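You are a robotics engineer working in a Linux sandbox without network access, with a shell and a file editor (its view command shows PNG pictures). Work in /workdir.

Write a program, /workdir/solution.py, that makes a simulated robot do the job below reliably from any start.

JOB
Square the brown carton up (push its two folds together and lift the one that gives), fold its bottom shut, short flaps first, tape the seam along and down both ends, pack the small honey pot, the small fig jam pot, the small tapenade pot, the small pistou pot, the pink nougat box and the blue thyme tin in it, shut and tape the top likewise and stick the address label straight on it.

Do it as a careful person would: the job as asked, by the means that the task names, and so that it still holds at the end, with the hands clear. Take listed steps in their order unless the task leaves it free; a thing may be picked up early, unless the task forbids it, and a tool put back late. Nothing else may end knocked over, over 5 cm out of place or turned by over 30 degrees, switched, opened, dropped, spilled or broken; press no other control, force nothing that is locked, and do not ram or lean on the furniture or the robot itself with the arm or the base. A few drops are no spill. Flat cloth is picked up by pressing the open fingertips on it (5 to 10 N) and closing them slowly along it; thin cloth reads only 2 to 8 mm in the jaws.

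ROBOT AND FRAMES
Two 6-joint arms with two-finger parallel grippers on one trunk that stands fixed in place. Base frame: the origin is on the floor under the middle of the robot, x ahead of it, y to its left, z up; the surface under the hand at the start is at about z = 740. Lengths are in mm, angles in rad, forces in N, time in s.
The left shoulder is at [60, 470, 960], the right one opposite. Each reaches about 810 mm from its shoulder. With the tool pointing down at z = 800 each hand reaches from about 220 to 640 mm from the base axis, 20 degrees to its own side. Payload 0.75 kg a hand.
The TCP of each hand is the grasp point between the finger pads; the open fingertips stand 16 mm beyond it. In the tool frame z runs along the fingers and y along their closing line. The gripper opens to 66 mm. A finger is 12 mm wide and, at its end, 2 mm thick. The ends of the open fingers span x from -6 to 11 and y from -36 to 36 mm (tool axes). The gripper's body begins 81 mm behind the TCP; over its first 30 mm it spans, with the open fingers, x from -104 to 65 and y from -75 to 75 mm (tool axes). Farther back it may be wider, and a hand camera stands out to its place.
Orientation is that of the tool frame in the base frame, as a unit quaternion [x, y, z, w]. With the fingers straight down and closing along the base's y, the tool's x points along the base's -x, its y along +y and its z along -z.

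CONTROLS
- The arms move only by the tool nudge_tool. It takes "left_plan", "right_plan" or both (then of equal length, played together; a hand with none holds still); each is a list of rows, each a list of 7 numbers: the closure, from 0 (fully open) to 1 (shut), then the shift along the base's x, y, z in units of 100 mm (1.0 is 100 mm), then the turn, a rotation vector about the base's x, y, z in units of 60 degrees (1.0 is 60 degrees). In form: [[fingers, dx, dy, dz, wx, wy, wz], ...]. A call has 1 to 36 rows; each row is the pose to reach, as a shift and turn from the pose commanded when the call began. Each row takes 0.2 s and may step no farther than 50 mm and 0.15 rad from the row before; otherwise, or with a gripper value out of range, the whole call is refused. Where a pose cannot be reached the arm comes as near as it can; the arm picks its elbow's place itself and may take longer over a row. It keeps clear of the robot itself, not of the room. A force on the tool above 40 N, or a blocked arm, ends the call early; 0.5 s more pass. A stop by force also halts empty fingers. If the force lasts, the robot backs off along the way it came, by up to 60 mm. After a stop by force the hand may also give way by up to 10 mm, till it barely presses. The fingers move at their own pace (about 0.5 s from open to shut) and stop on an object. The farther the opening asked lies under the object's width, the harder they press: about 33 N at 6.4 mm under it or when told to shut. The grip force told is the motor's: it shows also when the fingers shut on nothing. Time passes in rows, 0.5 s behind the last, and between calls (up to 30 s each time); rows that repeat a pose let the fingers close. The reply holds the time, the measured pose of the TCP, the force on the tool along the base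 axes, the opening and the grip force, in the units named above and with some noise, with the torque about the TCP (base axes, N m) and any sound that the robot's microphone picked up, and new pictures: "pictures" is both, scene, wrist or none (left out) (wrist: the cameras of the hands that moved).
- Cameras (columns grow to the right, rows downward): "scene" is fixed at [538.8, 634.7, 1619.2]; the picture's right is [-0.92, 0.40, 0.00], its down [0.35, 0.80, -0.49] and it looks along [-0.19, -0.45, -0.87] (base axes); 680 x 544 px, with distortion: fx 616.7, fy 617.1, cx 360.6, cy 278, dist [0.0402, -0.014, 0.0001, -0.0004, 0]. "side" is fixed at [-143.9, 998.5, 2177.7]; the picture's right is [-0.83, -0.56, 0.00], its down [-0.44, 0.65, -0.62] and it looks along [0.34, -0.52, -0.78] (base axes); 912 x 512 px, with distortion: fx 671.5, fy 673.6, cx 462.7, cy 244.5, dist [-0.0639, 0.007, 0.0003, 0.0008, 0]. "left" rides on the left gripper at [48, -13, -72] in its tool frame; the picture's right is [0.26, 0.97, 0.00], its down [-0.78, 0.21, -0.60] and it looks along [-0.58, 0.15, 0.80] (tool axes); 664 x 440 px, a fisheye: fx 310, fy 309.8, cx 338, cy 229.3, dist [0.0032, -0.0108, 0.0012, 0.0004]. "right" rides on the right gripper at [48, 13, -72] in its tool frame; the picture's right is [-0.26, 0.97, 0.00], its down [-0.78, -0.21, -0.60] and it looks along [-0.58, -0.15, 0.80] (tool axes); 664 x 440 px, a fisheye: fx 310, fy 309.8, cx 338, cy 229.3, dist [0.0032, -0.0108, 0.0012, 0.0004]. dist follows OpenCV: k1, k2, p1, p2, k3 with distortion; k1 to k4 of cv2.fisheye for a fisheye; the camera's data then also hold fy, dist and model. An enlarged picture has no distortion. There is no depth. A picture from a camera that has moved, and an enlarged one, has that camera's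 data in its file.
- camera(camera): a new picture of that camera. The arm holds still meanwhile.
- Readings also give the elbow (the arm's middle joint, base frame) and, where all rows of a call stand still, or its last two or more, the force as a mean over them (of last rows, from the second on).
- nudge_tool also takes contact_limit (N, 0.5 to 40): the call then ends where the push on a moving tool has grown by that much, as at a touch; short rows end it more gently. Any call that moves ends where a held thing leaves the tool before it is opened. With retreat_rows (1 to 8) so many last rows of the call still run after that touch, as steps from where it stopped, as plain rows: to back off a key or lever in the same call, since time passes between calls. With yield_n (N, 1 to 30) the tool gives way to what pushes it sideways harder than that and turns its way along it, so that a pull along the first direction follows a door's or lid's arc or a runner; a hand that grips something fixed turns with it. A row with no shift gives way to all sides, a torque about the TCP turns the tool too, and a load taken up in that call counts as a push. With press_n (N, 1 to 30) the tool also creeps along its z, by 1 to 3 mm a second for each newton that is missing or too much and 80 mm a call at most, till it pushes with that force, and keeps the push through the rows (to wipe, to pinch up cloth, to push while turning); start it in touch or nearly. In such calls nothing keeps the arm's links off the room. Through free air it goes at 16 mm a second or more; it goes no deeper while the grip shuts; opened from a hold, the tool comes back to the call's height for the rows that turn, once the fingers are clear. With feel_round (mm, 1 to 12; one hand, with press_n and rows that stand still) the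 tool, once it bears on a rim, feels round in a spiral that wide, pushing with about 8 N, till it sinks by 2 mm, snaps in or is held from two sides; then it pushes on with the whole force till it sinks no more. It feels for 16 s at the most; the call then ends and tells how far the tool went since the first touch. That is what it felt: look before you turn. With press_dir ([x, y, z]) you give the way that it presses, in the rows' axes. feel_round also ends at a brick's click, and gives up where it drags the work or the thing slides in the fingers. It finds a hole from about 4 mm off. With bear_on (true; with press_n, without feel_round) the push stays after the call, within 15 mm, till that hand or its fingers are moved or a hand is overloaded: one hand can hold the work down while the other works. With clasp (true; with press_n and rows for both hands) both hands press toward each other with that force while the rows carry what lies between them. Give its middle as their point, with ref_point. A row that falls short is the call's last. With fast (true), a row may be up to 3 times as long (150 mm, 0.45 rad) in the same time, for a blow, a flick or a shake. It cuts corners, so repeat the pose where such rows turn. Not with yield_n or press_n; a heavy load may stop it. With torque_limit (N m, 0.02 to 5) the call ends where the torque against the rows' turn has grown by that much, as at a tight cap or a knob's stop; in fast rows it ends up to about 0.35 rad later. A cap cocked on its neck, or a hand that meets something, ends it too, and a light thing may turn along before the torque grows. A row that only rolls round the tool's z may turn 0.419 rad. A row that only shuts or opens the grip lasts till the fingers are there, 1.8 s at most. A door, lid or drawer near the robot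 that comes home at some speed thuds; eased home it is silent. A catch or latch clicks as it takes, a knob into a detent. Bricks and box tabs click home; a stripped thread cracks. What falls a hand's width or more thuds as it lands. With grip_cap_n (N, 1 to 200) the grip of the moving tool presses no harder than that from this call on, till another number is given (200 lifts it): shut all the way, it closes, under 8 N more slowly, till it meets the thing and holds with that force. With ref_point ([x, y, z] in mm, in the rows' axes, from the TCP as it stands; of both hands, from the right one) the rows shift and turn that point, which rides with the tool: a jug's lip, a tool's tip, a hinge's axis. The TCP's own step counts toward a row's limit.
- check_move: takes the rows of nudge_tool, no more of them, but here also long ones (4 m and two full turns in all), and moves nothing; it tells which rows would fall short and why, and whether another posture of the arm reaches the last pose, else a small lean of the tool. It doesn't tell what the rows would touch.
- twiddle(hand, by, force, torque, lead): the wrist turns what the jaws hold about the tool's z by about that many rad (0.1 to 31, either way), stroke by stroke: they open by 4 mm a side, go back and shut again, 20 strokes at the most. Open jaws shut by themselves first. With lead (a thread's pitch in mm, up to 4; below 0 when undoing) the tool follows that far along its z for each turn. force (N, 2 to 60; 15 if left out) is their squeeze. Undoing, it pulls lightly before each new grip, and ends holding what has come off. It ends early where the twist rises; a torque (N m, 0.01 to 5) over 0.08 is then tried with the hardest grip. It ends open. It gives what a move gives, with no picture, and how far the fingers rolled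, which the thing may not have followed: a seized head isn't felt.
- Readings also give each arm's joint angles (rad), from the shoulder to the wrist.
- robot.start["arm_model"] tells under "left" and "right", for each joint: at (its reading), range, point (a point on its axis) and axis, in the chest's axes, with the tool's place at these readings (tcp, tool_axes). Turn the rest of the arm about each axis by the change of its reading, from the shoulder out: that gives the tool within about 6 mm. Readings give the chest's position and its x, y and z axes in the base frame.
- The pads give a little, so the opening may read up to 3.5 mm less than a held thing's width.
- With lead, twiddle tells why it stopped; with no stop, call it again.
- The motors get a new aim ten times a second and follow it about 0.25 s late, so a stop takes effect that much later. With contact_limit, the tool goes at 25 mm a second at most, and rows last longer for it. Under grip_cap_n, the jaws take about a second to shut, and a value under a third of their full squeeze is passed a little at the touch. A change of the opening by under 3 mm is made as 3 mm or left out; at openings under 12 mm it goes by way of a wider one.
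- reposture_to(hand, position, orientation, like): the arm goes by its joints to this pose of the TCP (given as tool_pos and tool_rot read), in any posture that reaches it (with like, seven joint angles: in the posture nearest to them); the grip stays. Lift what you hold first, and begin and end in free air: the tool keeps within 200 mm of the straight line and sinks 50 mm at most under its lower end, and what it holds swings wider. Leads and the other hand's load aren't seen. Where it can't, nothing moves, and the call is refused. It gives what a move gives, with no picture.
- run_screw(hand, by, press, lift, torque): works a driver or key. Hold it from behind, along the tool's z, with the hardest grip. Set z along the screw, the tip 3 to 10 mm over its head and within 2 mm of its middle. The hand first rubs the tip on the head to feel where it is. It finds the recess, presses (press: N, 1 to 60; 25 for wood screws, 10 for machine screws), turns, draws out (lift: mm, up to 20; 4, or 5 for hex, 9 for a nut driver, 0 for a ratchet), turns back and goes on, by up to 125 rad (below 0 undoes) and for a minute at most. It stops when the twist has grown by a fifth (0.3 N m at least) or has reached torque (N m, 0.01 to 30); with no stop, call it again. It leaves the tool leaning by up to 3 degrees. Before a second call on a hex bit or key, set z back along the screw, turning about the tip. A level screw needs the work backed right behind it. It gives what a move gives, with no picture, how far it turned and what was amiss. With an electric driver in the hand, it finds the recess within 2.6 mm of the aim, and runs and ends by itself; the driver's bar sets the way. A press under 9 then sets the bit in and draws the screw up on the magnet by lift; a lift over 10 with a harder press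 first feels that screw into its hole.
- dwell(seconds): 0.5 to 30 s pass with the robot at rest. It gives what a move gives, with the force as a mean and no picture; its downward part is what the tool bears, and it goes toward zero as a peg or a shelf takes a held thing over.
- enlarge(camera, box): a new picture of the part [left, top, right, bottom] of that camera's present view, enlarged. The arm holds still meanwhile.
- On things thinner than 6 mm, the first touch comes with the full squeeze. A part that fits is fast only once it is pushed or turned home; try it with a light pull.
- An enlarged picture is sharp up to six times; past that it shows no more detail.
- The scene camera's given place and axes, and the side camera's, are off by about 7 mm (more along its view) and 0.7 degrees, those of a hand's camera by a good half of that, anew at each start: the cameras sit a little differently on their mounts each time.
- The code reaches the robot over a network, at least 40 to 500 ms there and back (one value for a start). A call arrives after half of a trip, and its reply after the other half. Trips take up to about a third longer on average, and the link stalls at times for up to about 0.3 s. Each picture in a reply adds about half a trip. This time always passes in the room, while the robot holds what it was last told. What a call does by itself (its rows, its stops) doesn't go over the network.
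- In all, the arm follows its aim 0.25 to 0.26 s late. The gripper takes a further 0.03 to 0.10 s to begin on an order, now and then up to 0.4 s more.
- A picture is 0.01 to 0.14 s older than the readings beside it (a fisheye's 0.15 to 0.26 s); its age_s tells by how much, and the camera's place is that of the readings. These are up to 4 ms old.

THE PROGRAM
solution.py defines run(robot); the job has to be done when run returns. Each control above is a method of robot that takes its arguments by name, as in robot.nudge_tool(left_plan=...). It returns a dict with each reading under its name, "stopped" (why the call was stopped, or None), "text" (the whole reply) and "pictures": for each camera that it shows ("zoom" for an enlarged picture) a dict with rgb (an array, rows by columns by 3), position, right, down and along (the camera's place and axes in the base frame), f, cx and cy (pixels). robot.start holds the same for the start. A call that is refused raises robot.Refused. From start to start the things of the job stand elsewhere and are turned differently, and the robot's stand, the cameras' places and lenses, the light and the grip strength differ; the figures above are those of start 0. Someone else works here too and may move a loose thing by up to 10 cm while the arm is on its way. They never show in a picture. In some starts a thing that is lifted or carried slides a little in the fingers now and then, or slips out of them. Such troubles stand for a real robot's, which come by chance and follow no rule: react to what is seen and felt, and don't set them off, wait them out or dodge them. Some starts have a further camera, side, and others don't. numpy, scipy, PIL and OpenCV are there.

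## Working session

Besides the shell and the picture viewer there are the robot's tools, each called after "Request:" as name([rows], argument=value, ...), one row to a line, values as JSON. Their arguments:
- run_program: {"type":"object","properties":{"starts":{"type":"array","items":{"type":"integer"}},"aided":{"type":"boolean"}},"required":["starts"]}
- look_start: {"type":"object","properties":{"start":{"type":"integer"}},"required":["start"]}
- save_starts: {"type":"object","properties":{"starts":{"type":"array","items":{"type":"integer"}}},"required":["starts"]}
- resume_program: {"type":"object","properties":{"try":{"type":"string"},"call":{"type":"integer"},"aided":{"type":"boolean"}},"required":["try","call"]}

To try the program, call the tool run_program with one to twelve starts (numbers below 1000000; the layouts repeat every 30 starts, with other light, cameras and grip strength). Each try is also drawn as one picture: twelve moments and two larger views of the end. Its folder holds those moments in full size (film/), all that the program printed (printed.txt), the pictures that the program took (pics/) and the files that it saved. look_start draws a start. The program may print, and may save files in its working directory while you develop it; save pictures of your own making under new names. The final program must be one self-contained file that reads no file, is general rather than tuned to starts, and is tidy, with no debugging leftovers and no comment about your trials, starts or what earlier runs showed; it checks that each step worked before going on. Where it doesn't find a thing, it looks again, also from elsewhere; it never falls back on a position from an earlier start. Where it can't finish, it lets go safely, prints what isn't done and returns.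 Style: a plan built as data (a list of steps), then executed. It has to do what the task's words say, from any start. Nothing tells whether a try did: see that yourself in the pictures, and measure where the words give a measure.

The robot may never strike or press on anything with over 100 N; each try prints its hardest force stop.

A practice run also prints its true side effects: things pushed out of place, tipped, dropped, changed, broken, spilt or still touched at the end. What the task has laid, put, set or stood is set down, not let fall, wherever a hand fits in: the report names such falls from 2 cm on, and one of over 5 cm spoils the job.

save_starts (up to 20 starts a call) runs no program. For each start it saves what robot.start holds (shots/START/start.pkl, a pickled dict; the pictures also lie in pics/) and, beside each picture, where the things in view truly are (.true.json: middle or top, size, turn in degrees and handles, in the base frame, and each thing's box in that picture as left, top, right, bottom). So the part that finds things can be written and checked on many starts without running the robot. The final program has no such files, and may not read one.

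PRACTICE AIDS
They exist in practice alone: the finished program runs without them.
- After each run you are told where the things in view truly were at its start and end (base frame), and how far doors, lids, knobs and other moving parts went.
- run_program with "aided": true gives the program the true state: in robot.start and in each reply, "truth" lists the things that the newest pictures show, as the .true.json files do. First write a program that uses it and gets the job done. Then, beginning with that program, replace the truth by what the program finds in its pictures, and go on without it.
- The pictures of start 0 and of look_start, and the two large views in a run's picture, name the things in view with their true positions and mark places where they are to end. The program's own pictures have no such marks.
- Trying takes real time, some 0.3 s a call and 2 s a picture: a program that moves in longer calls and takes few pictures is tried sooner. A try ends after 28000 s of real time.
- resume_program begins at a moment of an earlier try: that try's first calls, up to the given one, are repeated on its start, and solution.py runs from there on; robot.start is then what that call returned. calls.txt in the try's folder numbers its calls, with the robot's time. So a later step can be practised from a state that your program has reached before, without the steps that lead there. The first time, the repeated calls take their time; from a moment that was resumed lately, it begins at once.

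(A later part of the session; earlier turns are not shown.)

```bash
cd /workdir; ls lib; wc -l lib/*.py
```

```text
a_geo.py
b_arm.py
c_rig.py
d_things.py
e_sight.py
e_view.py
f_eyes.py
g_job.py
h_plan.py
i_run.py
z_dev.py
    92 lib/a_geo.py
   194 lib/b_arm.py
   163 lib/c_rig.py
    90 lib/d_things.py
   171 lib/e_sight.py
   264 lib/e_view.py
   197 lib/f_eyes.py
   588 lib/g_job.py
    40 lib/h_plan.py
    10 lib/i_run.py
   146 lib/z_dev.py
  1955 total
```

```bash
cd /workdir; cat lib/a_geo.py lib/b_arm.py lib/c_rig.py
```

```text
import copy
from itertools import product

import cv2
import numpy as np
from scipy.optimize import least_squares
from scipy.sparse.csgraph import dijkstra
from scipy.spatial.transform import Rotation

# ---------------------------------------------------------------- geometry (mm, degrees)

X, Y, Z = np.eye(3)
EYE3 = np.eye(3)
HANDS = ('left', 'right')
SIDE = {'left': 1, 'right': -1}
OTHER = {'left': 'right', 'right': 'left'}
TABLE = 740.0


class Trouble(Exception):
    """A step did not work."""


def vec(*a):
    return np.array(a, float)


def norm(v):
    return np.linalg.norm(v, axis=-1)


def unit(v):
    return np.asarray(v, float) / norm(v)[..., None]


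def sin(deg):
    return np.sin(np.radians(deg))


def cos(deg):
    return np.cos(np.radians(deg))


def wrap(deg, period=360):
    return (deg + period / 2) % period - period / 2


def heading(v):
    return np.degrees(np.arctan2(v[1], v[0]))


def expm(w):
    return Rotation.from_rotvec(w).as_matrix()


def logm(R):
    return Rotation.from_matrix(R).as_rotvec()


def rot(axis, deg):
    return expm(unit(axis) * np.radians(deg))


def aim(z, x):
    """Tool axes with the fingers along z and the hand camera's side toward x."""
    z = unit(z)
    x = unit(x - z * np.dot(z, x))
    return np.column_stack([x, np.cross(z, x), z])


def tip_at(p, R, grip=None, tip=(3.5, 0, 16), force=(0, 0, 0)):
    """The waypoint that puts a point of the tool (the fingertips' middle) at p, where it pushes with a force."""
    return p - R @ tip, R, grip, np.r_[force, np.cross(R @ tip, force) / 1000]


def box(lo, hi, origin=np.zeros(3), R=EYE3):
    """A box as (middle, axes, half sizes), from two corners in the frame (origin, R)."""
    lo, hi = vec(*lo), vec(*hi)
    return origin + R @ (lo + hi) / 2, R, abs(hi - lo) / 2


def box_distance(points, b):
    d = np.abs((points - b[0]) @ b[1]) - b[2]
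    return norm(np.maximum(d, 0)) + np.minimum(d.max(-1), 0)


def box_skin(b, step=26):
    """Points all over a box's faces."""
    axes = [np.linspace(-1, 1, int(np.ceil(2 * h / step)) + 1) for h in b[2]]
    g = np.stack(np.meshgrid(*axes), -1).reshape(-1, 3)
    return b[0] + (g[abs(g).max(1) == 1] * b[2]) @ b[1].T


# ---------------------------------------------------------------- the arm (joints in rad)

LIMITS = np.array([[-3.054, 3.054], [-1.815, 1.2217], [0.035, 2.75], [-3.054, 3.054], [-1.8326, 2.199], [-3.054, 3.054]])
UPPER, FORE, HAND = vec(59.55, 0, 300), 300.0, 199.7
# The soft joints: sag per N m of the arm's own weight and of a load, and the width of their friction band.
SAG = np.radians([0, .179, .177, .63, .43, 1])
GIVE = np.radians([.47, .216, .252, .73, 1.55, 5.5])
NO_PUSH = np.zeros(6)
BAND, BAND_PER_NM = np.radians([.27, .158, .325, .138, .08, .28]), np.radians([0, .083, .027, 0, 0, 0])


def hinge(axis, a):
    c, s, R = np.cos(a), np.sin(a), np.zeros(np.shape(a) + (3, 3))
    i, j = (axis + 1) % 3, (axis + 2) % 3
    R[..., axis, axis], R[..., i, i], R[..., j, j], R[..., j, i], R[..., i, j] = 1, c, c, s, -s
    return R


def hand_boxes(side, gap):
    """The gripper in its tool frame."""
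    parts = {'rail': box((-17, -76, -73), (19, 76, -102)), 'slide': box((-36, -76, -90), (30, 76, -102)),
             'eye': box((40, -13 * side - 12, -72), (64, -13 * side + 12, -94)), 'wrist': box((-32, -40, -102), (38, 40, -225)),
             'bulge': box((-112, -25, -95), (-78, 25, -139)), 'stem': box((-78, -20, -112), (-32, 20, -139))}
    for s in (-1, 1):
        for k, (z0, z1, x0, x1, y1) in enumerate(((16, 6, -4, 10, 4), (6, -10, -9, 14, 10), (-10, -30, -16, 19, 17), (-30, -73, -26, 27, 25))):
            parts[f'finger{s}{k}'] = box((x0, s * (gap / 2 + 1.3 * k), z0), (x1, s * (gap / 2 + y1), z1))
    return parts


class Arm:
    """One arm's kinematics, and how its true pose differs from the pose that it reads."""

    def __init__(self, name):
        self.name, self.side = name, SIDE[name]
        self.shoulder = vec(60, 470 * self.side, 960)
        self.signs = vec(-self.side, 1, 1, -self.side, 1, -self.side)
        self.errors = np.zeros(18)  # joint zeros (deg), base shift, base tilt (deg), camera shift, camera turn (deg)
        self.sense, self.trim = np.zeros(6), np.zeros(6)
        self.grip, self.push = 0.0, NO_PUSH
        self.q = self.command = self.goal = self.gap = None
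        self.unload()

    def unload(self):
        """Nothing is carried: no load (kg, its middle in the tool's frame) and no cargo (points on its skin)."""
        self.load, self.cargo = None, np.zeros((0, 3))

    def links(self, q):
        """The axes of the six links, the elbow and the wrist; q may hold many postures."""
        R, frames = EYE3, []
        for k, axis in enumerate((2, 1, 1, 2, 1, 2)):
            R = R @ hinge(axis, q[..., k] * self.signs[k])
            frames.append(R)
        elbow = self.shoulder + frames[1] @ UPPER
        return frames, elbow, elbow + FORE * frames[2][..., 2]

    def read_pose(self, q):
        frames, _, wrist = self.links(q)
        return wrist + HAND * frames[5][..., 2], frames[5]

    def read_joints(self, p, R, near=None):
        """Both wrist postures for a pose as read, or the one nearer to the given joints."""
        w = p - HAND * R[:, 2] - self.shoulder
        upper, bend = norm(UPPER), np.arctan2(UPPER[0], UPPER[2])
        c = (w @ w - upper ** 2 - FORE ** 2) / (2 * upper * FORE)
        if abs(c) > 1:
            raise Trouble(f'the {self.name} hand cannot reach {np.round(p)}')
        turn, e = np.arctan2(w[1], w[0]), np.arccos(c)
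        lift = np.arctan2(np.hypot(w[0], w[1]), w[2]) - np.arctan2(FORE * np.sin(e), upper + FORE * np.cos(e)) - bend
        M = (hinge(2, turn) @ hinge(1, lift + e + bend)).T @ R
        both = [vec(turn, lift, e + bend, np.arctan2(s * M[1, 2], s * M[0, 2]), s * np.arccos(np.clip(M[2, 2], -1, 1)),
                    np.arctan2(s * M[2, 1], -s * M[2, 0])) * self.signs for s in (1, -1)]
        return both if near is None else min(both, key=lambda q: abs(q - near)[3:].sum())

    def pose(self, q=None, errors=None):
        """The true pose of the TCP."""
        e = self.errors if errors is None else errors
        p, R = self.read_pose((self.q if q is None else q) + np.radians(e[:6]))
        tilt = expm(np.radians(e[9:12]))
        return self.shoulder + (p - self.shoulder) @ tilt.T + e[6:9], tilt @ R

    def joints(self, p, R, near=None):
        """The joint readings at which the TCP truly has this pose."""
        e, tilt = self.errors, expm(np.radians(self.errors[9:12]))
        return self.read_joints(self.shoulder + (p - e[6:9] - self.shoulder) @ tilt, tilt.T @ R, near) - np.radians(e[:6])

    def tip(self, point=(0, 0, 16)):
        p, R = self.pose()
        return p + R @ vec(*point)

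    def lead(self, q, push=NO_PUSH):
        """The joint aim that brings the soft joints to rest at q while the TCP exerts a force and a torque (N, N m)."""
        F, elbow, wrist = self.links(q)
        origins = np.array([self.shoulder, self.shoulder, elbow, wrist, wrist, wrist])
        axes = np.array([f[:, k] for f, k in zip(F, (2, 1, 1, 2, 1, 2))]) * self.signs[:, None]

        def torque(kg, point, link=5):
            return np.cross(point - origins, axes)[:, 2] * 9.81e-3 * kg * (np.arange(6) <= link)

        own = (torque(.79, self.shoulder + F[1] @ vec(20, 0, 206), 1) + torque(.32, elbow + 105 * F[2][:, 2], 2)
               + torque(.41, elbow + 250 * F[2][:, 2], 3) + torque(.115, wrist + 46 * F[4][:, 2], 4)
               + torque(.55, wrist + F[5] @ vec(-12, 0, 112)))
        load = torque(self.load[0], wrist + F[5] @ (self.load[1] + HAND * Z)) if self.load else 0
        load = load - np.cross(axes, wrist + HAND * F[5][:, 2] - origins) @ push[:3] / 1000 - axes @ push[3:]
        return q - SAG * own - GIVE * load + (BAND + BAND_PER_NM * abs(own + load)) * self.sense - self.trim

    def boxes(self, q=None):
        """The arm as an obstacle."""
        q = self.q if q is None else q
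        p, R = self.pose(q)
        F, elbow, _ = self.links(q)
        parts = [(p + R @ c, R, half) for c, _, half in hand_boxes(self.side, 66 * (1 - self.grip)).values()]
        if len(self.cargo):
            parts.append(box(self.cargo.min(0), self.cargo.max(0), p, R))
        return parts + [box((-30, -42, -30), (30, 42, 325), elbow, F[2]), box((-30, -50, 0), (85, 50, 330), self.shoulder, F[1])]

    def skin(self, q, gap=None):
        """Points all over the hand, its cargo and the forearm, for each posture of q."""
        gap = 66 * (1 - self.grip) if gap is None else gap
        hand = np.vstack([box_skin(b) for b in hand_boxes(self.side, gap).values()] + [self.cargo])
        p, R = self.pose(q)
        F, elbow, _ = self.links(q)
        fore = box_skin(box((-28, -40, 0), (28, 40, 320)), 45)
        return np.concatenate([p[:, None] + hand @ R.transpose(0, 2, 1), elbow[:, None] + fore @ F[3].transpose(0, 2, 1)], 1)

    def room(self, q, boxes, gap=None):
        """The clearance of each posture of q (rows) from each box (columns)."""
        points = self.skin(q, gap)
        middle = points.mean(1)
        reach = norm(points - middle[:, None]).max(1)
        out = np.array([box_distance(middle, b) - reach for b in boxes]).T
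        for k, b in enumerate(boxes):
            near = out[:, k] < 40
            if near.any():
                out[near, k] = box_distance(points[near], b).min(1)
        return out

    def follow(self, poses, q):
        out = []
        for w in poses:
            q = self.joints(w[0], w[1], q)
            out.append(q)
        return np.array(out)

    def posture_for(self, poses):
        """Joints for the first pose from which the others follow well inside the joints' ranges."""
        def margin(q):
            Q = self.follow(poses, q)
            ends = np.minimum(Q - LIMITS[:, 0], LIMITS[:, 1] - Q)[:, 3:].min()
            jump = abs(np.diff(Q, axis=0, prepend=Q[:1])).max()
            return min(ends, abs(Q[:, 4]).min(), 2.2 - jump, .35) - .02 * abs(q - self.q).max()
        return max(self.joints(*poses[0][:2]), key=margin)

    def route(self, goal, boxes, margin=22):
        """Postures that lead to the goal on straight joint moves, clear of the boxes."""
        ends = np.array([self.q, goal])
        own = np.minimum(margin, self.room(ends, boxes) - 2)

        def free(a, b, first, last):
            t = np.linspace(0, 1, int(abs((b - a) * [3, 3, 3, 1.5, 1.5, 1]).max() / .12) + 3)[:, None]
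            Q = a + (b - a) * t
            need = np.full((len(Q), len(boxes)), float(margin))
            p = self.pose(Q)[0]
            for k, used in ((0, first), (1, last)):
                if used:
                    need = np.minimum(need, own[k] + .12 * norm(p - p[-k])[:, None])
            return (self.room(Q, boxes) >= need).all()

        if free(*ends, True, True):
            return [goal]
        rng = np.random.default_rng(0)
        for count in (120, 400):
            t = np.clip(rng.uniform(-.3, 1.3, (count, 1)), 0, 1)
            spread = rng.uniform(.1, 1, (count, 1)) * [.45, .45, .45, .7, .7, .7]
            nodes = ends[0] + (ends[1] - ends[0]) * t + (rng.normal(size=(count, 6)) - [0, .7, 0, 0, 0, 0]) * spread
            nodes = np.clip(nodes, LIMITS[:, 0] + .1, LIMITS[:, 1] - .1)
            nodes = np.vstack([ends, nodes[self.room(nodes, boxes).min(1) > margin + 3]])
            cost, checked = norm((nodes[:, None] - nodes) * [2, 2, 2, 1, 1, 1]) ** 1.2 + .5, set()
            for _ in range(count):
                length, before = dijkstra(cost, indices=0, return_predecessors=True)
                if np.isinf(length[1]):
                    break
                path = [1]
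                while path[0]:
                    path.insert(0, before[path[0]])
                for i, j in zip(path, path[1:]):
                    if (i, j) not in checked and not free(nodes[i], nodes[j], i == 0, j == 1):
                        cost[i, j] = cost[j, i] = np.inf
                        break
                    checked.add((i, j))
                else:
                    return list(nodes[path[1:]])
        raise Trouble(f'no free way for the {self.name} arm')


# ---------------------------------------------------------------- moving both arms

class Rig:
    """Moves the arms by their true poses. A waypoint is (position, axes[, closure[, push]]); None keeps a part as it is."""

    def __init__(self, robot):
        self.robot, self.last = robot, {}
        self.arms = {h: Arm(h) for h in HANDS}
        self.things = {'table': [box((150, -1000, 600), (1100, 1000, TABLE))],
                       'stand': [box((-200, -620, 700), (165, 620, 833)), box((-290, -60, 833), (-180, 60, 1700))],
                       'shoulders': [box((-65, -65, -127), (65, 65, 30), arm.shoulder) for arm in self.arms.values()],
                       'card': [box((650, -400, TABLE), (900, 200, 1050))]}
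        self.note(robot.start)
        self.forget_goals(HANDS)

    def note(self, reply):
        self.last.update(reply)
        for h, arm in self.arms.items():
            R = Rotation.from_quat(self.last[h + '_tool_rot']).as_matrix()
            arm.q = arm.read_joints(vec(*self.last[h + '_tool_pos']), R, np.delete(self.last[h + '_joint angles'], 2))
            arm.gap = self.last[h + '_finger_gap']

    def call(self, name, **args):
        try:
            reply = getattr(self.robot, name)(**args)
        except self.robot.Refused as why:
            raise Trouble(f'{name} was refused: {why}')
        self.note(reply)
        return reply

    def move(self, name, ends, **args):
        """Call a control that takes the hands to these commanded poses. Notes a stop, and a load that has left the fingers."""
        gaps, reply = {h: self.arms[h].gap for h in ends}, self.call(name, **args)
        stopped = reply['stopped'] or 'out of reach' * ('out of reach' in reply['text'])
        for h, command in ends.items():
            self.arms[h].command = command
        if stopped:
            self.call('dwell', seconds=1)
            self.forget_goals(ends)
            for h in ends:
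                if self.arms[h].gap < gaps[h] - 8:
                    self.arms[h].unload()
            raise Trouble(f'a move was stopped: {stopped}')

    def forget_goals(self, hands):
        for h in hands:
            arm = self.arms[h]
            arm.command, arm.goal, arm.push = arm.read_pose(arm.q), arm.pose(), NO_PUSH

    def obstacles(self, hand=None, but=()):
        boxes = [b for name, boxes in self.things.items() if name not in but for b in boxes]
        return boxes + (self.arms[OTHER[hand]].boxes() if hand else [])

    def ease(self, hand, poses, but=()):
        """How well a hand can follow these poses: 0 at best, less the nearer it gets to things or to its joints' ends."""
        arm = self.arms[hand]
        try:
            Q = arm.follow(poses, arm.posture_for(poses))
        except Trouble:
            return -99
        room = arm.room(Q, self.obstacles(but=('table', *but)), 66 * (1 - poses[0][2])).min()
        margins = vec(np.minimum(Q - LIMITS[:, 0], LIMITS[:, 1] - Q).min(), abs(Q[:, 4]).min(), Q[:, 2].min() - .45,
                      1.7 - abs(np.diff(Q, axis=0, prepend=Q[:1])).max(), room / 40)
        return -(np.maximum(0, .4 - margins) ** 2).sum()

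    def travel(self, hand, *poses, wrist=None):
        """Go round everything to the first pose, in a posture that suits the others too."""
        arm, grip = self.arms[hand], poses[0][2]
        if grip > arm.grip:
            self.go(**{hand: (None, None, grip)})
        arm.sense[:], arm.trim[:] = 0, 0
        goal = arm.posture_for(poses) if wrist is None else arm.joints(*poses[0][:2])[wrist]
        way = arm.route(goal, self.obstacles(hand))
        while way:
            p = arm.pose(np.linspace(arm.q, way[0], 15))[0]
            if norm(p - np.linspace(p[0], p[-1], 15)).max() > 130 or p[:, 2].min() < min(p[0, 2], p[-1, 2]) - 30:
                way.insert(0, (arm.q + way[0]) / 2)
                continue
            q = arm.lead(way.pop(0))
            p, R = arm.read_pose(q)
            self.move('reposture_to', {hand: (p, R)}, hand=hand, position=p.tolist(),
                      orientation=Rotation.from_matrix(R).as_quat().tolist(), like=np.insert(q, 2, 0).tolist())
            arm.goal, arm.push = arm.pose(), NO_PUSH
        arm.goal = poses[0][:2]
        if grip < arm.grip:
            self.go(**{hand: (None, None, grip)})

    def rows(self, ways, step, turn, start='goal'):
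        """Cut the hands' waypoints into rows that are played together."""
        now = {h: (*getattr(self.arms[h], start), self.arms[h].grip, self.arms[h].push) for h in ways}
        rows = {h: [] for h in ways}
        for k in range(max(map(len, ways.values()))):
            to, turns, n = {}, {}, 1
            for h, way in ways.items():
                w = (*way[min(k, len(way) - 1)], None, None)
                to[h] = tuple(old if new is None else new for old, new in zip(now[h], w))
                turns[h] = logm(to[h][1] @ now[h][1].T)
                n = max(n, norm(to[h][0] - now[h][0]) / step, np.degrees(norm(turns[h])) / turn, norm(to[h][3] - now[h][3]) / 3)
            for h in ways:
                (p, R, _, push), n = now[h], np.ceil(n)
                rows[h] += [(p + (to[h][0] - p) * t, expm(turns[h] * t) @ R, to[h][2], push + (to[h][3] - push) * t)
                            for t in np.arange(1, n + 1) / n]
            now = to
        return rows

    def go(self, step=25, turn=6, hold=0, limits=None, **ways):
        """Move through waypoints on straight lines."""
        rows = self.rows({h: w if isinstance(w, list) else [w] for h, w in ways.items()}, step, turn)
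        commands = {}
        for h in ways:
            arm, commands[h] = self.arms[h], []
            rows[h] += rows[h][-1:] * hold
            q = arm.joints(*arm.goal, arm.q)
            for p, R, grip, push in rows[h]:
                q, old = arm.joints(p, R, q), q
                arm.sense = np.clip(arm.sense + (q - old) / np.radians(.04), -1, 1)
                commands[h].append((*arm.read_pose(arm.lead(q, push)), grip))
        commands = self.rows(commands, 48, 8.3, 'command')
        for first in range(0, len(commands[h]), 36):
            plans, ends = {}, {}
            for h in ways:
                arm, part = self.arms[h], commands[h][first:first + 36]
                plans[h + '_plan'] = [[float(grip), *((p - arm.command[0]) / 100).tolist(),
                                       *(logm(R @ arm.command[1].T) / np.radians(60)).tolist()] for p, R, grip, _ in part]
                ends[h], arm.grip = part[-1][:2], part[-1][2]
            self.move('nudge_tool', ends, **plans, **(limits or {}))
        for h in ways:
            self.arms[h].goal, self.arms[h].push = rows[h][-1][:2], rows[h][-1][3]

    def shift(self, hand, by, grip=None, **options):
        self.go(**{hand: (self.arms[hand].goal[0] + by, None, grip, NO_PUSH)}, **options)

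    def lag(self, hand, point=(0, 0, 0)):
        """Where a point of the tool is, from where it was sent: a hand that meets something stays behind."""
        (p, R), (goal, axes) = self.arms[hand].pose(), self.arms[hand].goal
        return p - goal + (R - axes) @ point

    def withdraw(self, hand):
        """Let go of anything but a load, and draw the hand back along its fingers or upward till it is clear."""
        arm, boxes, options = self.arms[hand], self.obstacles(hand), []
        p, R = arm.pose()
        squeezing = not len(arm.cargo) and arm.gap > 66 * (1 - arm.grip) + 1
        self.go(**{hand: (p, R, max(0, 1 - (arm.gap + 12) / 66) if squeezing else arm.grip, NO_PUSH)}, hold=2)
        for way in (-R[:, 2], unit(1.01 * Z - R[:, 2]), Z):
            poses, room = [], []
            while len(poses) < 12 and (not room or room[-1] < 35):
                pose = (p + 20 * way * len(poses), R)
                try:
                    room.append(arm.room(arm.follow([pose], arm.q), boxes).min())
                except Trouble:
                    break
                poses.append(pose)
            options.append((min(room[1:] or room) + min(room[-1], 35) - len(room) / 4, poses[-1]))
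        self.go(**{hand: max(options, key=lambda o: o[0])[1]}, step=12)

    def settle(self, *hands):
        """Take out what the hands are off their goals in free air."""
        for h in hands:
            arm = self.arms[h]
            arm.trim += .8 * (arm.q - arm.joints(*arm.goal, arm.q))
        self.go(**{h: (None, None) for h in hands})
```

```bash
cd /workdir; cat lib/d_things.py lib/e_sight.py
```

```text
# ---------------------------------------------------------------- the things

LONG, WIDE, FLAP, CARD = 105.0, 95.0, 96.0, 3.5  # half the inner length and width, flap length, thickness of the card
RIM, SHORT_RIM = 45.5, 42.0  # creases of the long and the short flaps, from the walls' middle
FLAPS = ('far', 'near', 'left', 'right')
LYING = rot(Y, -90) @ rot(Z, 90)  # on its left wall, with its bottom toward the robot
DOWN = aim(-Z, -X)


class Carton:
    """The carton at rest on the table. Its x runs along the seam and its z to the end that is worked on, whose flaps
    are bent in by the angles upper; those of the other end are open or shut. Skew is its angle out of square."""

    def __init__(self, place, axes, upper=(0, 0, 0, 0), lower=0, skew=0):
        self.axes, self.flaps, self.lower, self.skew = axes, dict(zip(FLAPS, upper)), lower, skew
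        self.middle = np.zeros(3)
        self.middle = vec(*place[:2], TABLE - min(c[2] - abs(A[2]) @ half for c, A, half in self.boxes()))

    def but(self, place=None, axes=None, skew=None, **flaps):
        return Carton(self.middle if place is None else place, self.axes if axes is None else axes,
                      {**self.flaps, **flaps}.values(), self.lower, self.skew if skew is None else skew)

    def at(self, *p):
        return self.middle + self.axes @ vec(*p)

    def wall(self, name):
        """A wall's middle, its axes (level, upward, outward) and its half sizes."""
        lean, s = vec(sin(self.skew), cos(self.skew), 0), 1 if name in ('far', 'left') else -1
        middle, out, half = (LONG * X, vec(lean[1], -lean[0], 0), (WIDE, SHORT_RIM)) if name in FLAPS[:2] else (WIDE * lean, Y, (LONG, RIM))
        axes = np.array([vec(-out[1], out[0], 0) * s, Z, out * s]).T
        return self.at(*s * (middle + out * CARD / 2)), self.axes @ axes, vec(*half, CARD / 2)

    def flap(self, name, angle=None, end=1):
        """The middle of a flap's crease and its axes: along the crease, along the flap, outward."""
        middle, axes, half = self.wall(name)
        axes = axes * [end, end, 1]
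        return middle + axes[:, 1] * half[1], axes @ hinge(0, -np.radians(self.flaps[name] if angle is None else angle))

    def boxes(self):
        parts = [self.wall(name) for name in FLAPS]
        for name, (_, _, half) in zip(FLAPS, parts[:4]):
            for crease, axes in (self.flap(name), self.flap(name, self.lower, -1)):
                parts.append((crease + axes[:, 1] * FLAP / 2, axes, vec(half[0] - 3, FLAP / 2, CARD / 2)))
        return parts


def frame(place, z=TABLE):
    """Origin and axes of a level thing at a place (x, y, heading)."""
    return vec(place[0], place[1], z), rot(Z, place[2])


def flat_boxes(place):
    """The flat carton; its place is that of the wall that lies on the table between y = -105 and 105."""
    return [box((-142, -295, 0), (142, 105, 14), *frame(place))]


# The label's place is its middle, with its free end toward -x.
LABEL_TOP, LABEL_HALF = TABLE + 75, (55, 46)


def feeder_boxes(place):
    return [box((-31, -60, -75), (87, 60, 0), *frame(place, LABEL_TOP)), box((-55, -46, -2), (55, 46, 0), *frame(place, LABEL_TOP))]


# The gun's frame: origin in the roller's middle, x from the handle to the roller, y to the blade's side, z up as it lies.
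GUN_LEVEL, GUN_HOLD, ROLLER = TABLE + 29, vec(-198, 33.5, -5), 12
GUN_GRIP = aim(-cos(20) * Z - sin(20) * X, -X)
GUN_BOXES = [box((-162, 3, -25), (-52, 113, 29)), box((-295, 21, -16), (-167, 46, 16)), box((-178, 10, -29), (-60, 66, -26)),
             box((-60, -8, -29), (12, 27, 25))]
RING = np.array([[cos(a), sin(a), 0] for a in range(0, 360, 10)])
GUN_RIM = np.vstack([RING * 55 + vec(-107, 58, z) for z in (-25, 25)] + [RING * 12 + z * Z for z in (-27, 25)]
                    + [[(-178, 74, -29), (-178, 18, -29), (-10, -4, -29), (-12, 25.5, 25), (-12, 25.5, -27)]]
                    + [[(-295, y, z) for y in (21, 46) for z in (-16, 16)]])


def gun_boxes(place):
    origin, axes = frame(place, GUN_LEVEL)
    return [(origin + axes @ middle, axes, half) for middle, _, half in GUN_BOXES]


POT = vec(49, 49, 42)
GOODS = {'honey pot': POT, 'fig jam pot': POT, 'tapenade pot': POT, 'pistou pot': POT,
         'nougat box': vec(70, 40, 28), 'thyme tin': vec(62, 45, 34)}
BOARD = TABLE + 8


def good_box(name, place, foot=BOARD):
    half = GOODS[name] * (.45 if GOODS[name] is POT else .5)
    return box((-half[0], -half[1], 0), (half[0], half[1], GOODS[name][2]), *frame(place, foot))


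# ---------------------------------------------------------------- pictures from the hands' cameras

def cast(origin, rays, boxes):
    """How far each ray goes until it meets one of the boxes."""
    best = np.full(len(rays), np.inf)
    for middle, axes, half in boxes:
        o, d = (origin - middle) @ axes, rays @ axes + 1e-9
        a, b = (-half - o) / d, (half - o) / d
        enter, leave = np.minimum(a, b).max(1), np.maximum(a, b).min(1)
        best = np.where((enter < leave) & (enter > 0), np.minimum(enter, best), best)
    return best


def sample(image, uv):
    flat = np.vstack([uv.reshape(-1, 2), [0, 0]]).astype(np.float32)[:, None]
    parts = [cv2.remap(image, flat[k:k + 30000], None, cv2.INTER_LINEAR) for k in range(0, len(flat), 30000)]
    return np.concatenate(parts)[:-1].reshape(uv.shape[:-1] + image.shape[2:])


class View:
    """A fisheye picture, the joint readings that go with it, and which of its pixels the robot does not hide."""

    def __init__(self, arm, other, picture):
        self.arm, self.q = arm, arm.q
        p, R = arm.read_pose(arm.q)
        self.mount = R.T @ (picture['position'] - p), R.T @ np.array([picture[k] for k in ('right', 'down', 'along')]).T
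        self.focus, self.centre, self.dist = vec(picture['f'], picture['fy']), vec(picture['cx'], picture['cy']), picture['dist']
        self.rgb = cv2.GaussianBlur(picture['rgb'].astype(np.float32), (0, 0), .7)
        self.camera = self.pose()
        rows, columns = self.rgb.shape[:2]
        uv = np.stack(np.meshgrid(np.arange(1.5, columns, 4), np.arange(1.5, rows, 4)), -1)
        p, R = arm.pose()
        fingers = [(p + R @ c, R, half + 1.5) for name, (c, _, half) in hand_boxes(arm.side, arm.gap).items() if 'finger' in name]
        rays = self.rays(uv.reshape(-1, 2))
        own, others = (np.isfinite(cast(self.camera[0], rays, boxes)).reshape(uv.shape[:2]) for boxes in (fingers, other.boxes()))
        own &= cv2.erode(self.rgb.max(-1), np.ones((7, 7)))[2::4, 2::4] < 100
        hidden = own | others | (norm(uv - self.centre) > 1.04 * self.focus[0])
        self.free = cv2.resize(np.float32(~hidden), (columns, rows), interpolation=cv2.INTER_NEAREST)

    def pose(self, errors=None):
        e = self.arm.errors if errors is None else errors
        p, R = self.arm.pose(self.q, e)
        return p + R @ (self.mount[0] + e[12:15]), R @ expm(np.radians(e[15:18])) @ self.mount[1]

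    def stretch(self, angle):
        return 1 + sum(k * np.minimum(angle, 1.3) ** (2 * n + 2) for n, k in enumerate(self.dist))

    def project(self, points, camera=None):
        origin, axes = camera or self.camera
        d = (points - origin) @ axes
        r = norm(d[..., :2]) + 1e-9
        angle = np.arctan2(r, d[..., 2])
        return self.centre + self.focus * d[..., :2] * (angle * self.stretch(angle) / r)[..., None]

    def rays(self, uv):
        xy = (uv - self.centre) / self.focus
        r = angle = norm(xy) + 1e-9
        for _ in range(5):
            angle = r / self.stretch(angle)
        return np.column_stack([xy * (np.sin(angle) / r)[:, None], np.cos(angle)]) @ self.camera[1].T

    def across(self, points, along, out):
        """Where edge points lie in the picture, and the unit steps across their edges there, toward out."""
        uv = self.project(points)
        step = unit(self.project(points + along) - uv)[:, ::-1] * [1, -1]
        return uv, step * np.sign(((self.project(points + out) - uv) * step).sum(1))[:, None]

    def trace(self, uv, step, like, reach):
        """For each expected edge point: how far along its step a thing of this likeness ends, or nan."""
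        s = np.arange(-reach - 4, reach + 5)
        line = uv[:, None] + step[:, None] * s[:, None]
        rgb, free = sample(self.rgb, line), sample(self.free, line) > .99
        alike = like(rgb)
        change = np.pad(norm(rgb[:, 2:] - rgb[:, :-2]), ((0, 0), (1, 1)))
        inside, outside = (alike[:, :-8] + alike[:, 1:-7]) / 2, (alike[:, 8:] + alike[:, 7:-1]) / 2
        strength = change[:, 4:-4] * inside * np.clip(1.05 + 2 / reach - outside, 0, 1) * free[:, :-8] * free[:, 8:]
        best, rows = (strength * (1 - .4 * (s[4:-4] / reach) ** 2)).argmax(1), np.arange(len(uv))
        near = best[:, None] + 4 + np.arange(-2, 3)
        weight = change[rows[:, None], near] ** 3 + 1e-6
        return np.where(strength[rows, best] > 12, (weight * s[near]).sum(1) / weight.sum(1), np.nan)


class Match:
    """Edges that were expected in a view, and where they were found."""

    def __init__(self, view, edges, like, reach):
        uv, step = view.across(*edges)
        off = view.trace(uv, step, like, reach)
        self.view, self.used, self.count = view, np.isfinite(off), (sample(view.free, uv - 5 * step) * sample(view.free, uv + 5 * step) > .9).sum()
        self.step, self.found = step[self.used], (uv + step * off[:, None])[self.used]
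        self.hits = (abs(off[self.used]) < 1.5).sum()
        self.share = self.hits / max(self.count, 30)

    def misfit(self, points, camera=None):
        return ((self.view.project(points[self.used], camera) - self.found) * self.step).sum(1)


def ramp(x, low, high):
    return np.clip((x - low) / (high - low), 0, 1)


def tints(rgb):
    """Red over green and green over blue as shares of the brightness, and the brightness."""
    r, g, b = np.moveaxis(rgb, -1, 0)
    return (r - g) / (r + g + b + 30), (g - b) / (r + g + b + 30), (r + g + b) / 3


def brown(rgb):
    warm, yellow, light = tints(rgb)
    return ramp(warm, -.02, 0) * ramp(warm + yellow, .04, .08) * ramp(light, 20, 35)


def hsv(rgb):
    """Hue in degrees from red, saturation, and value."""
    r, g, b = np.moveaxis(rgb, -1, 0)
    return np.degrees(np.arctan2(1.732 * (g - b), 2 * r - g - b)), 1 - (rgb.min(-1) + 2) / (rgb.max(-1) + 2), rgb.max(-1)


def dark(rgb):
    return ramp(rgb.max(-1), 150, 70)


def polygon(corners, step=10):
    """Edge points of a level polygon that runs counterclockwise: places, directions along and outward."""
    corners, parts = np.array(corners, float), []
    for a, b in zip(corners, np.roll(corners, -1, 0)):
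        if norm(b - a) > 12:
            t = np.linspace(4, norm(b - a) - 4, int(norm(b - a) / step) + 2)[:, None]
            parts.append(np.stack([a + t * unit(b - a), 0 * t + unit(b - a), 0 * t + np.cross(unit(b - a), Z)]))
    return np.concatenate(parts, 1)


def moved(edges, place):
    """Edges of a thing at a place (x, y, heading)."""
    out = edges @ rot(Z, place[2]).T
    out[0, :, :2] += place[:2]
    return out


def refine(x, spread, measure, reaches, centre=None):
    """Robust Gauss-Newton. measure(x, reach) looks for edges and gives their misfit as a function of x."""
    x, centre = np.array(x, float), np.array(x if centre is None else centre, float)
    for reach in reaches:
        misfit = measure(x, reach)
        r = misfit(x)
        J = np.array([(misfit(x + d) - r) / .01 for d in np.diag(.01 * spread)]).T
        step = np.zeros(len(x))
        for scale in np.maximum(.7, reach / vec(2, 3, 4, 6, 6, 6)):
            W = J.T / (1 + ((r + J @ step) / scale) ** 2) / (4 + scale ** 2)
            step = -np.linalg.solve(W @ J + np.eye(len(x)), W @ r + (x - centre) / spread)
        x = x + step * spread
    return x


def search(view, edges, like, place, span, width):
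    """The place (x, y, heading) within a span of the given one at which a thing's outline best parts its colour from the rest."""
    radius = norm(edges[0, :, :2]).max()
    edges, steps = edges[:, ::edges.shape[1] // 70 + 1], vec(1, 1, np.degrees(1 / radius)) * width * .7
    grid = [np.linspace(-s, s, 2 * int(np.ceil(s / d)) + 1) + p for p, s, d in zip(place, span, steps)]
    shifts = np.stack(np.meshgrid(grid[0], grid[1], 0), -1).reshape(-1, 1, 3)
    scores = np.zeros((len(grid[2]), len(shifts)))
    blur = width * view.focus[0] / norm(view.camera[0] - vec(*place[:2], edges[0, :, 2].mean())) / 2.5
    image = cv2.GaussianBlur((like(view.rgb) - .5) * view.free, (0, 0), blur)
    for k, turn in enumerate(grid[2]):
        points, _, out = edges @ rot(Z, turn).T
        for sign in (1, -1):
            scores[k] += sign * sample(image, view.project(points - sign * width * out + shifts)).mean(1)
    k, n = np.unravel_index(scores.argmax(), scores.shape)
    return vec(*shifts[n, 0, :2], grid[2][k])
```

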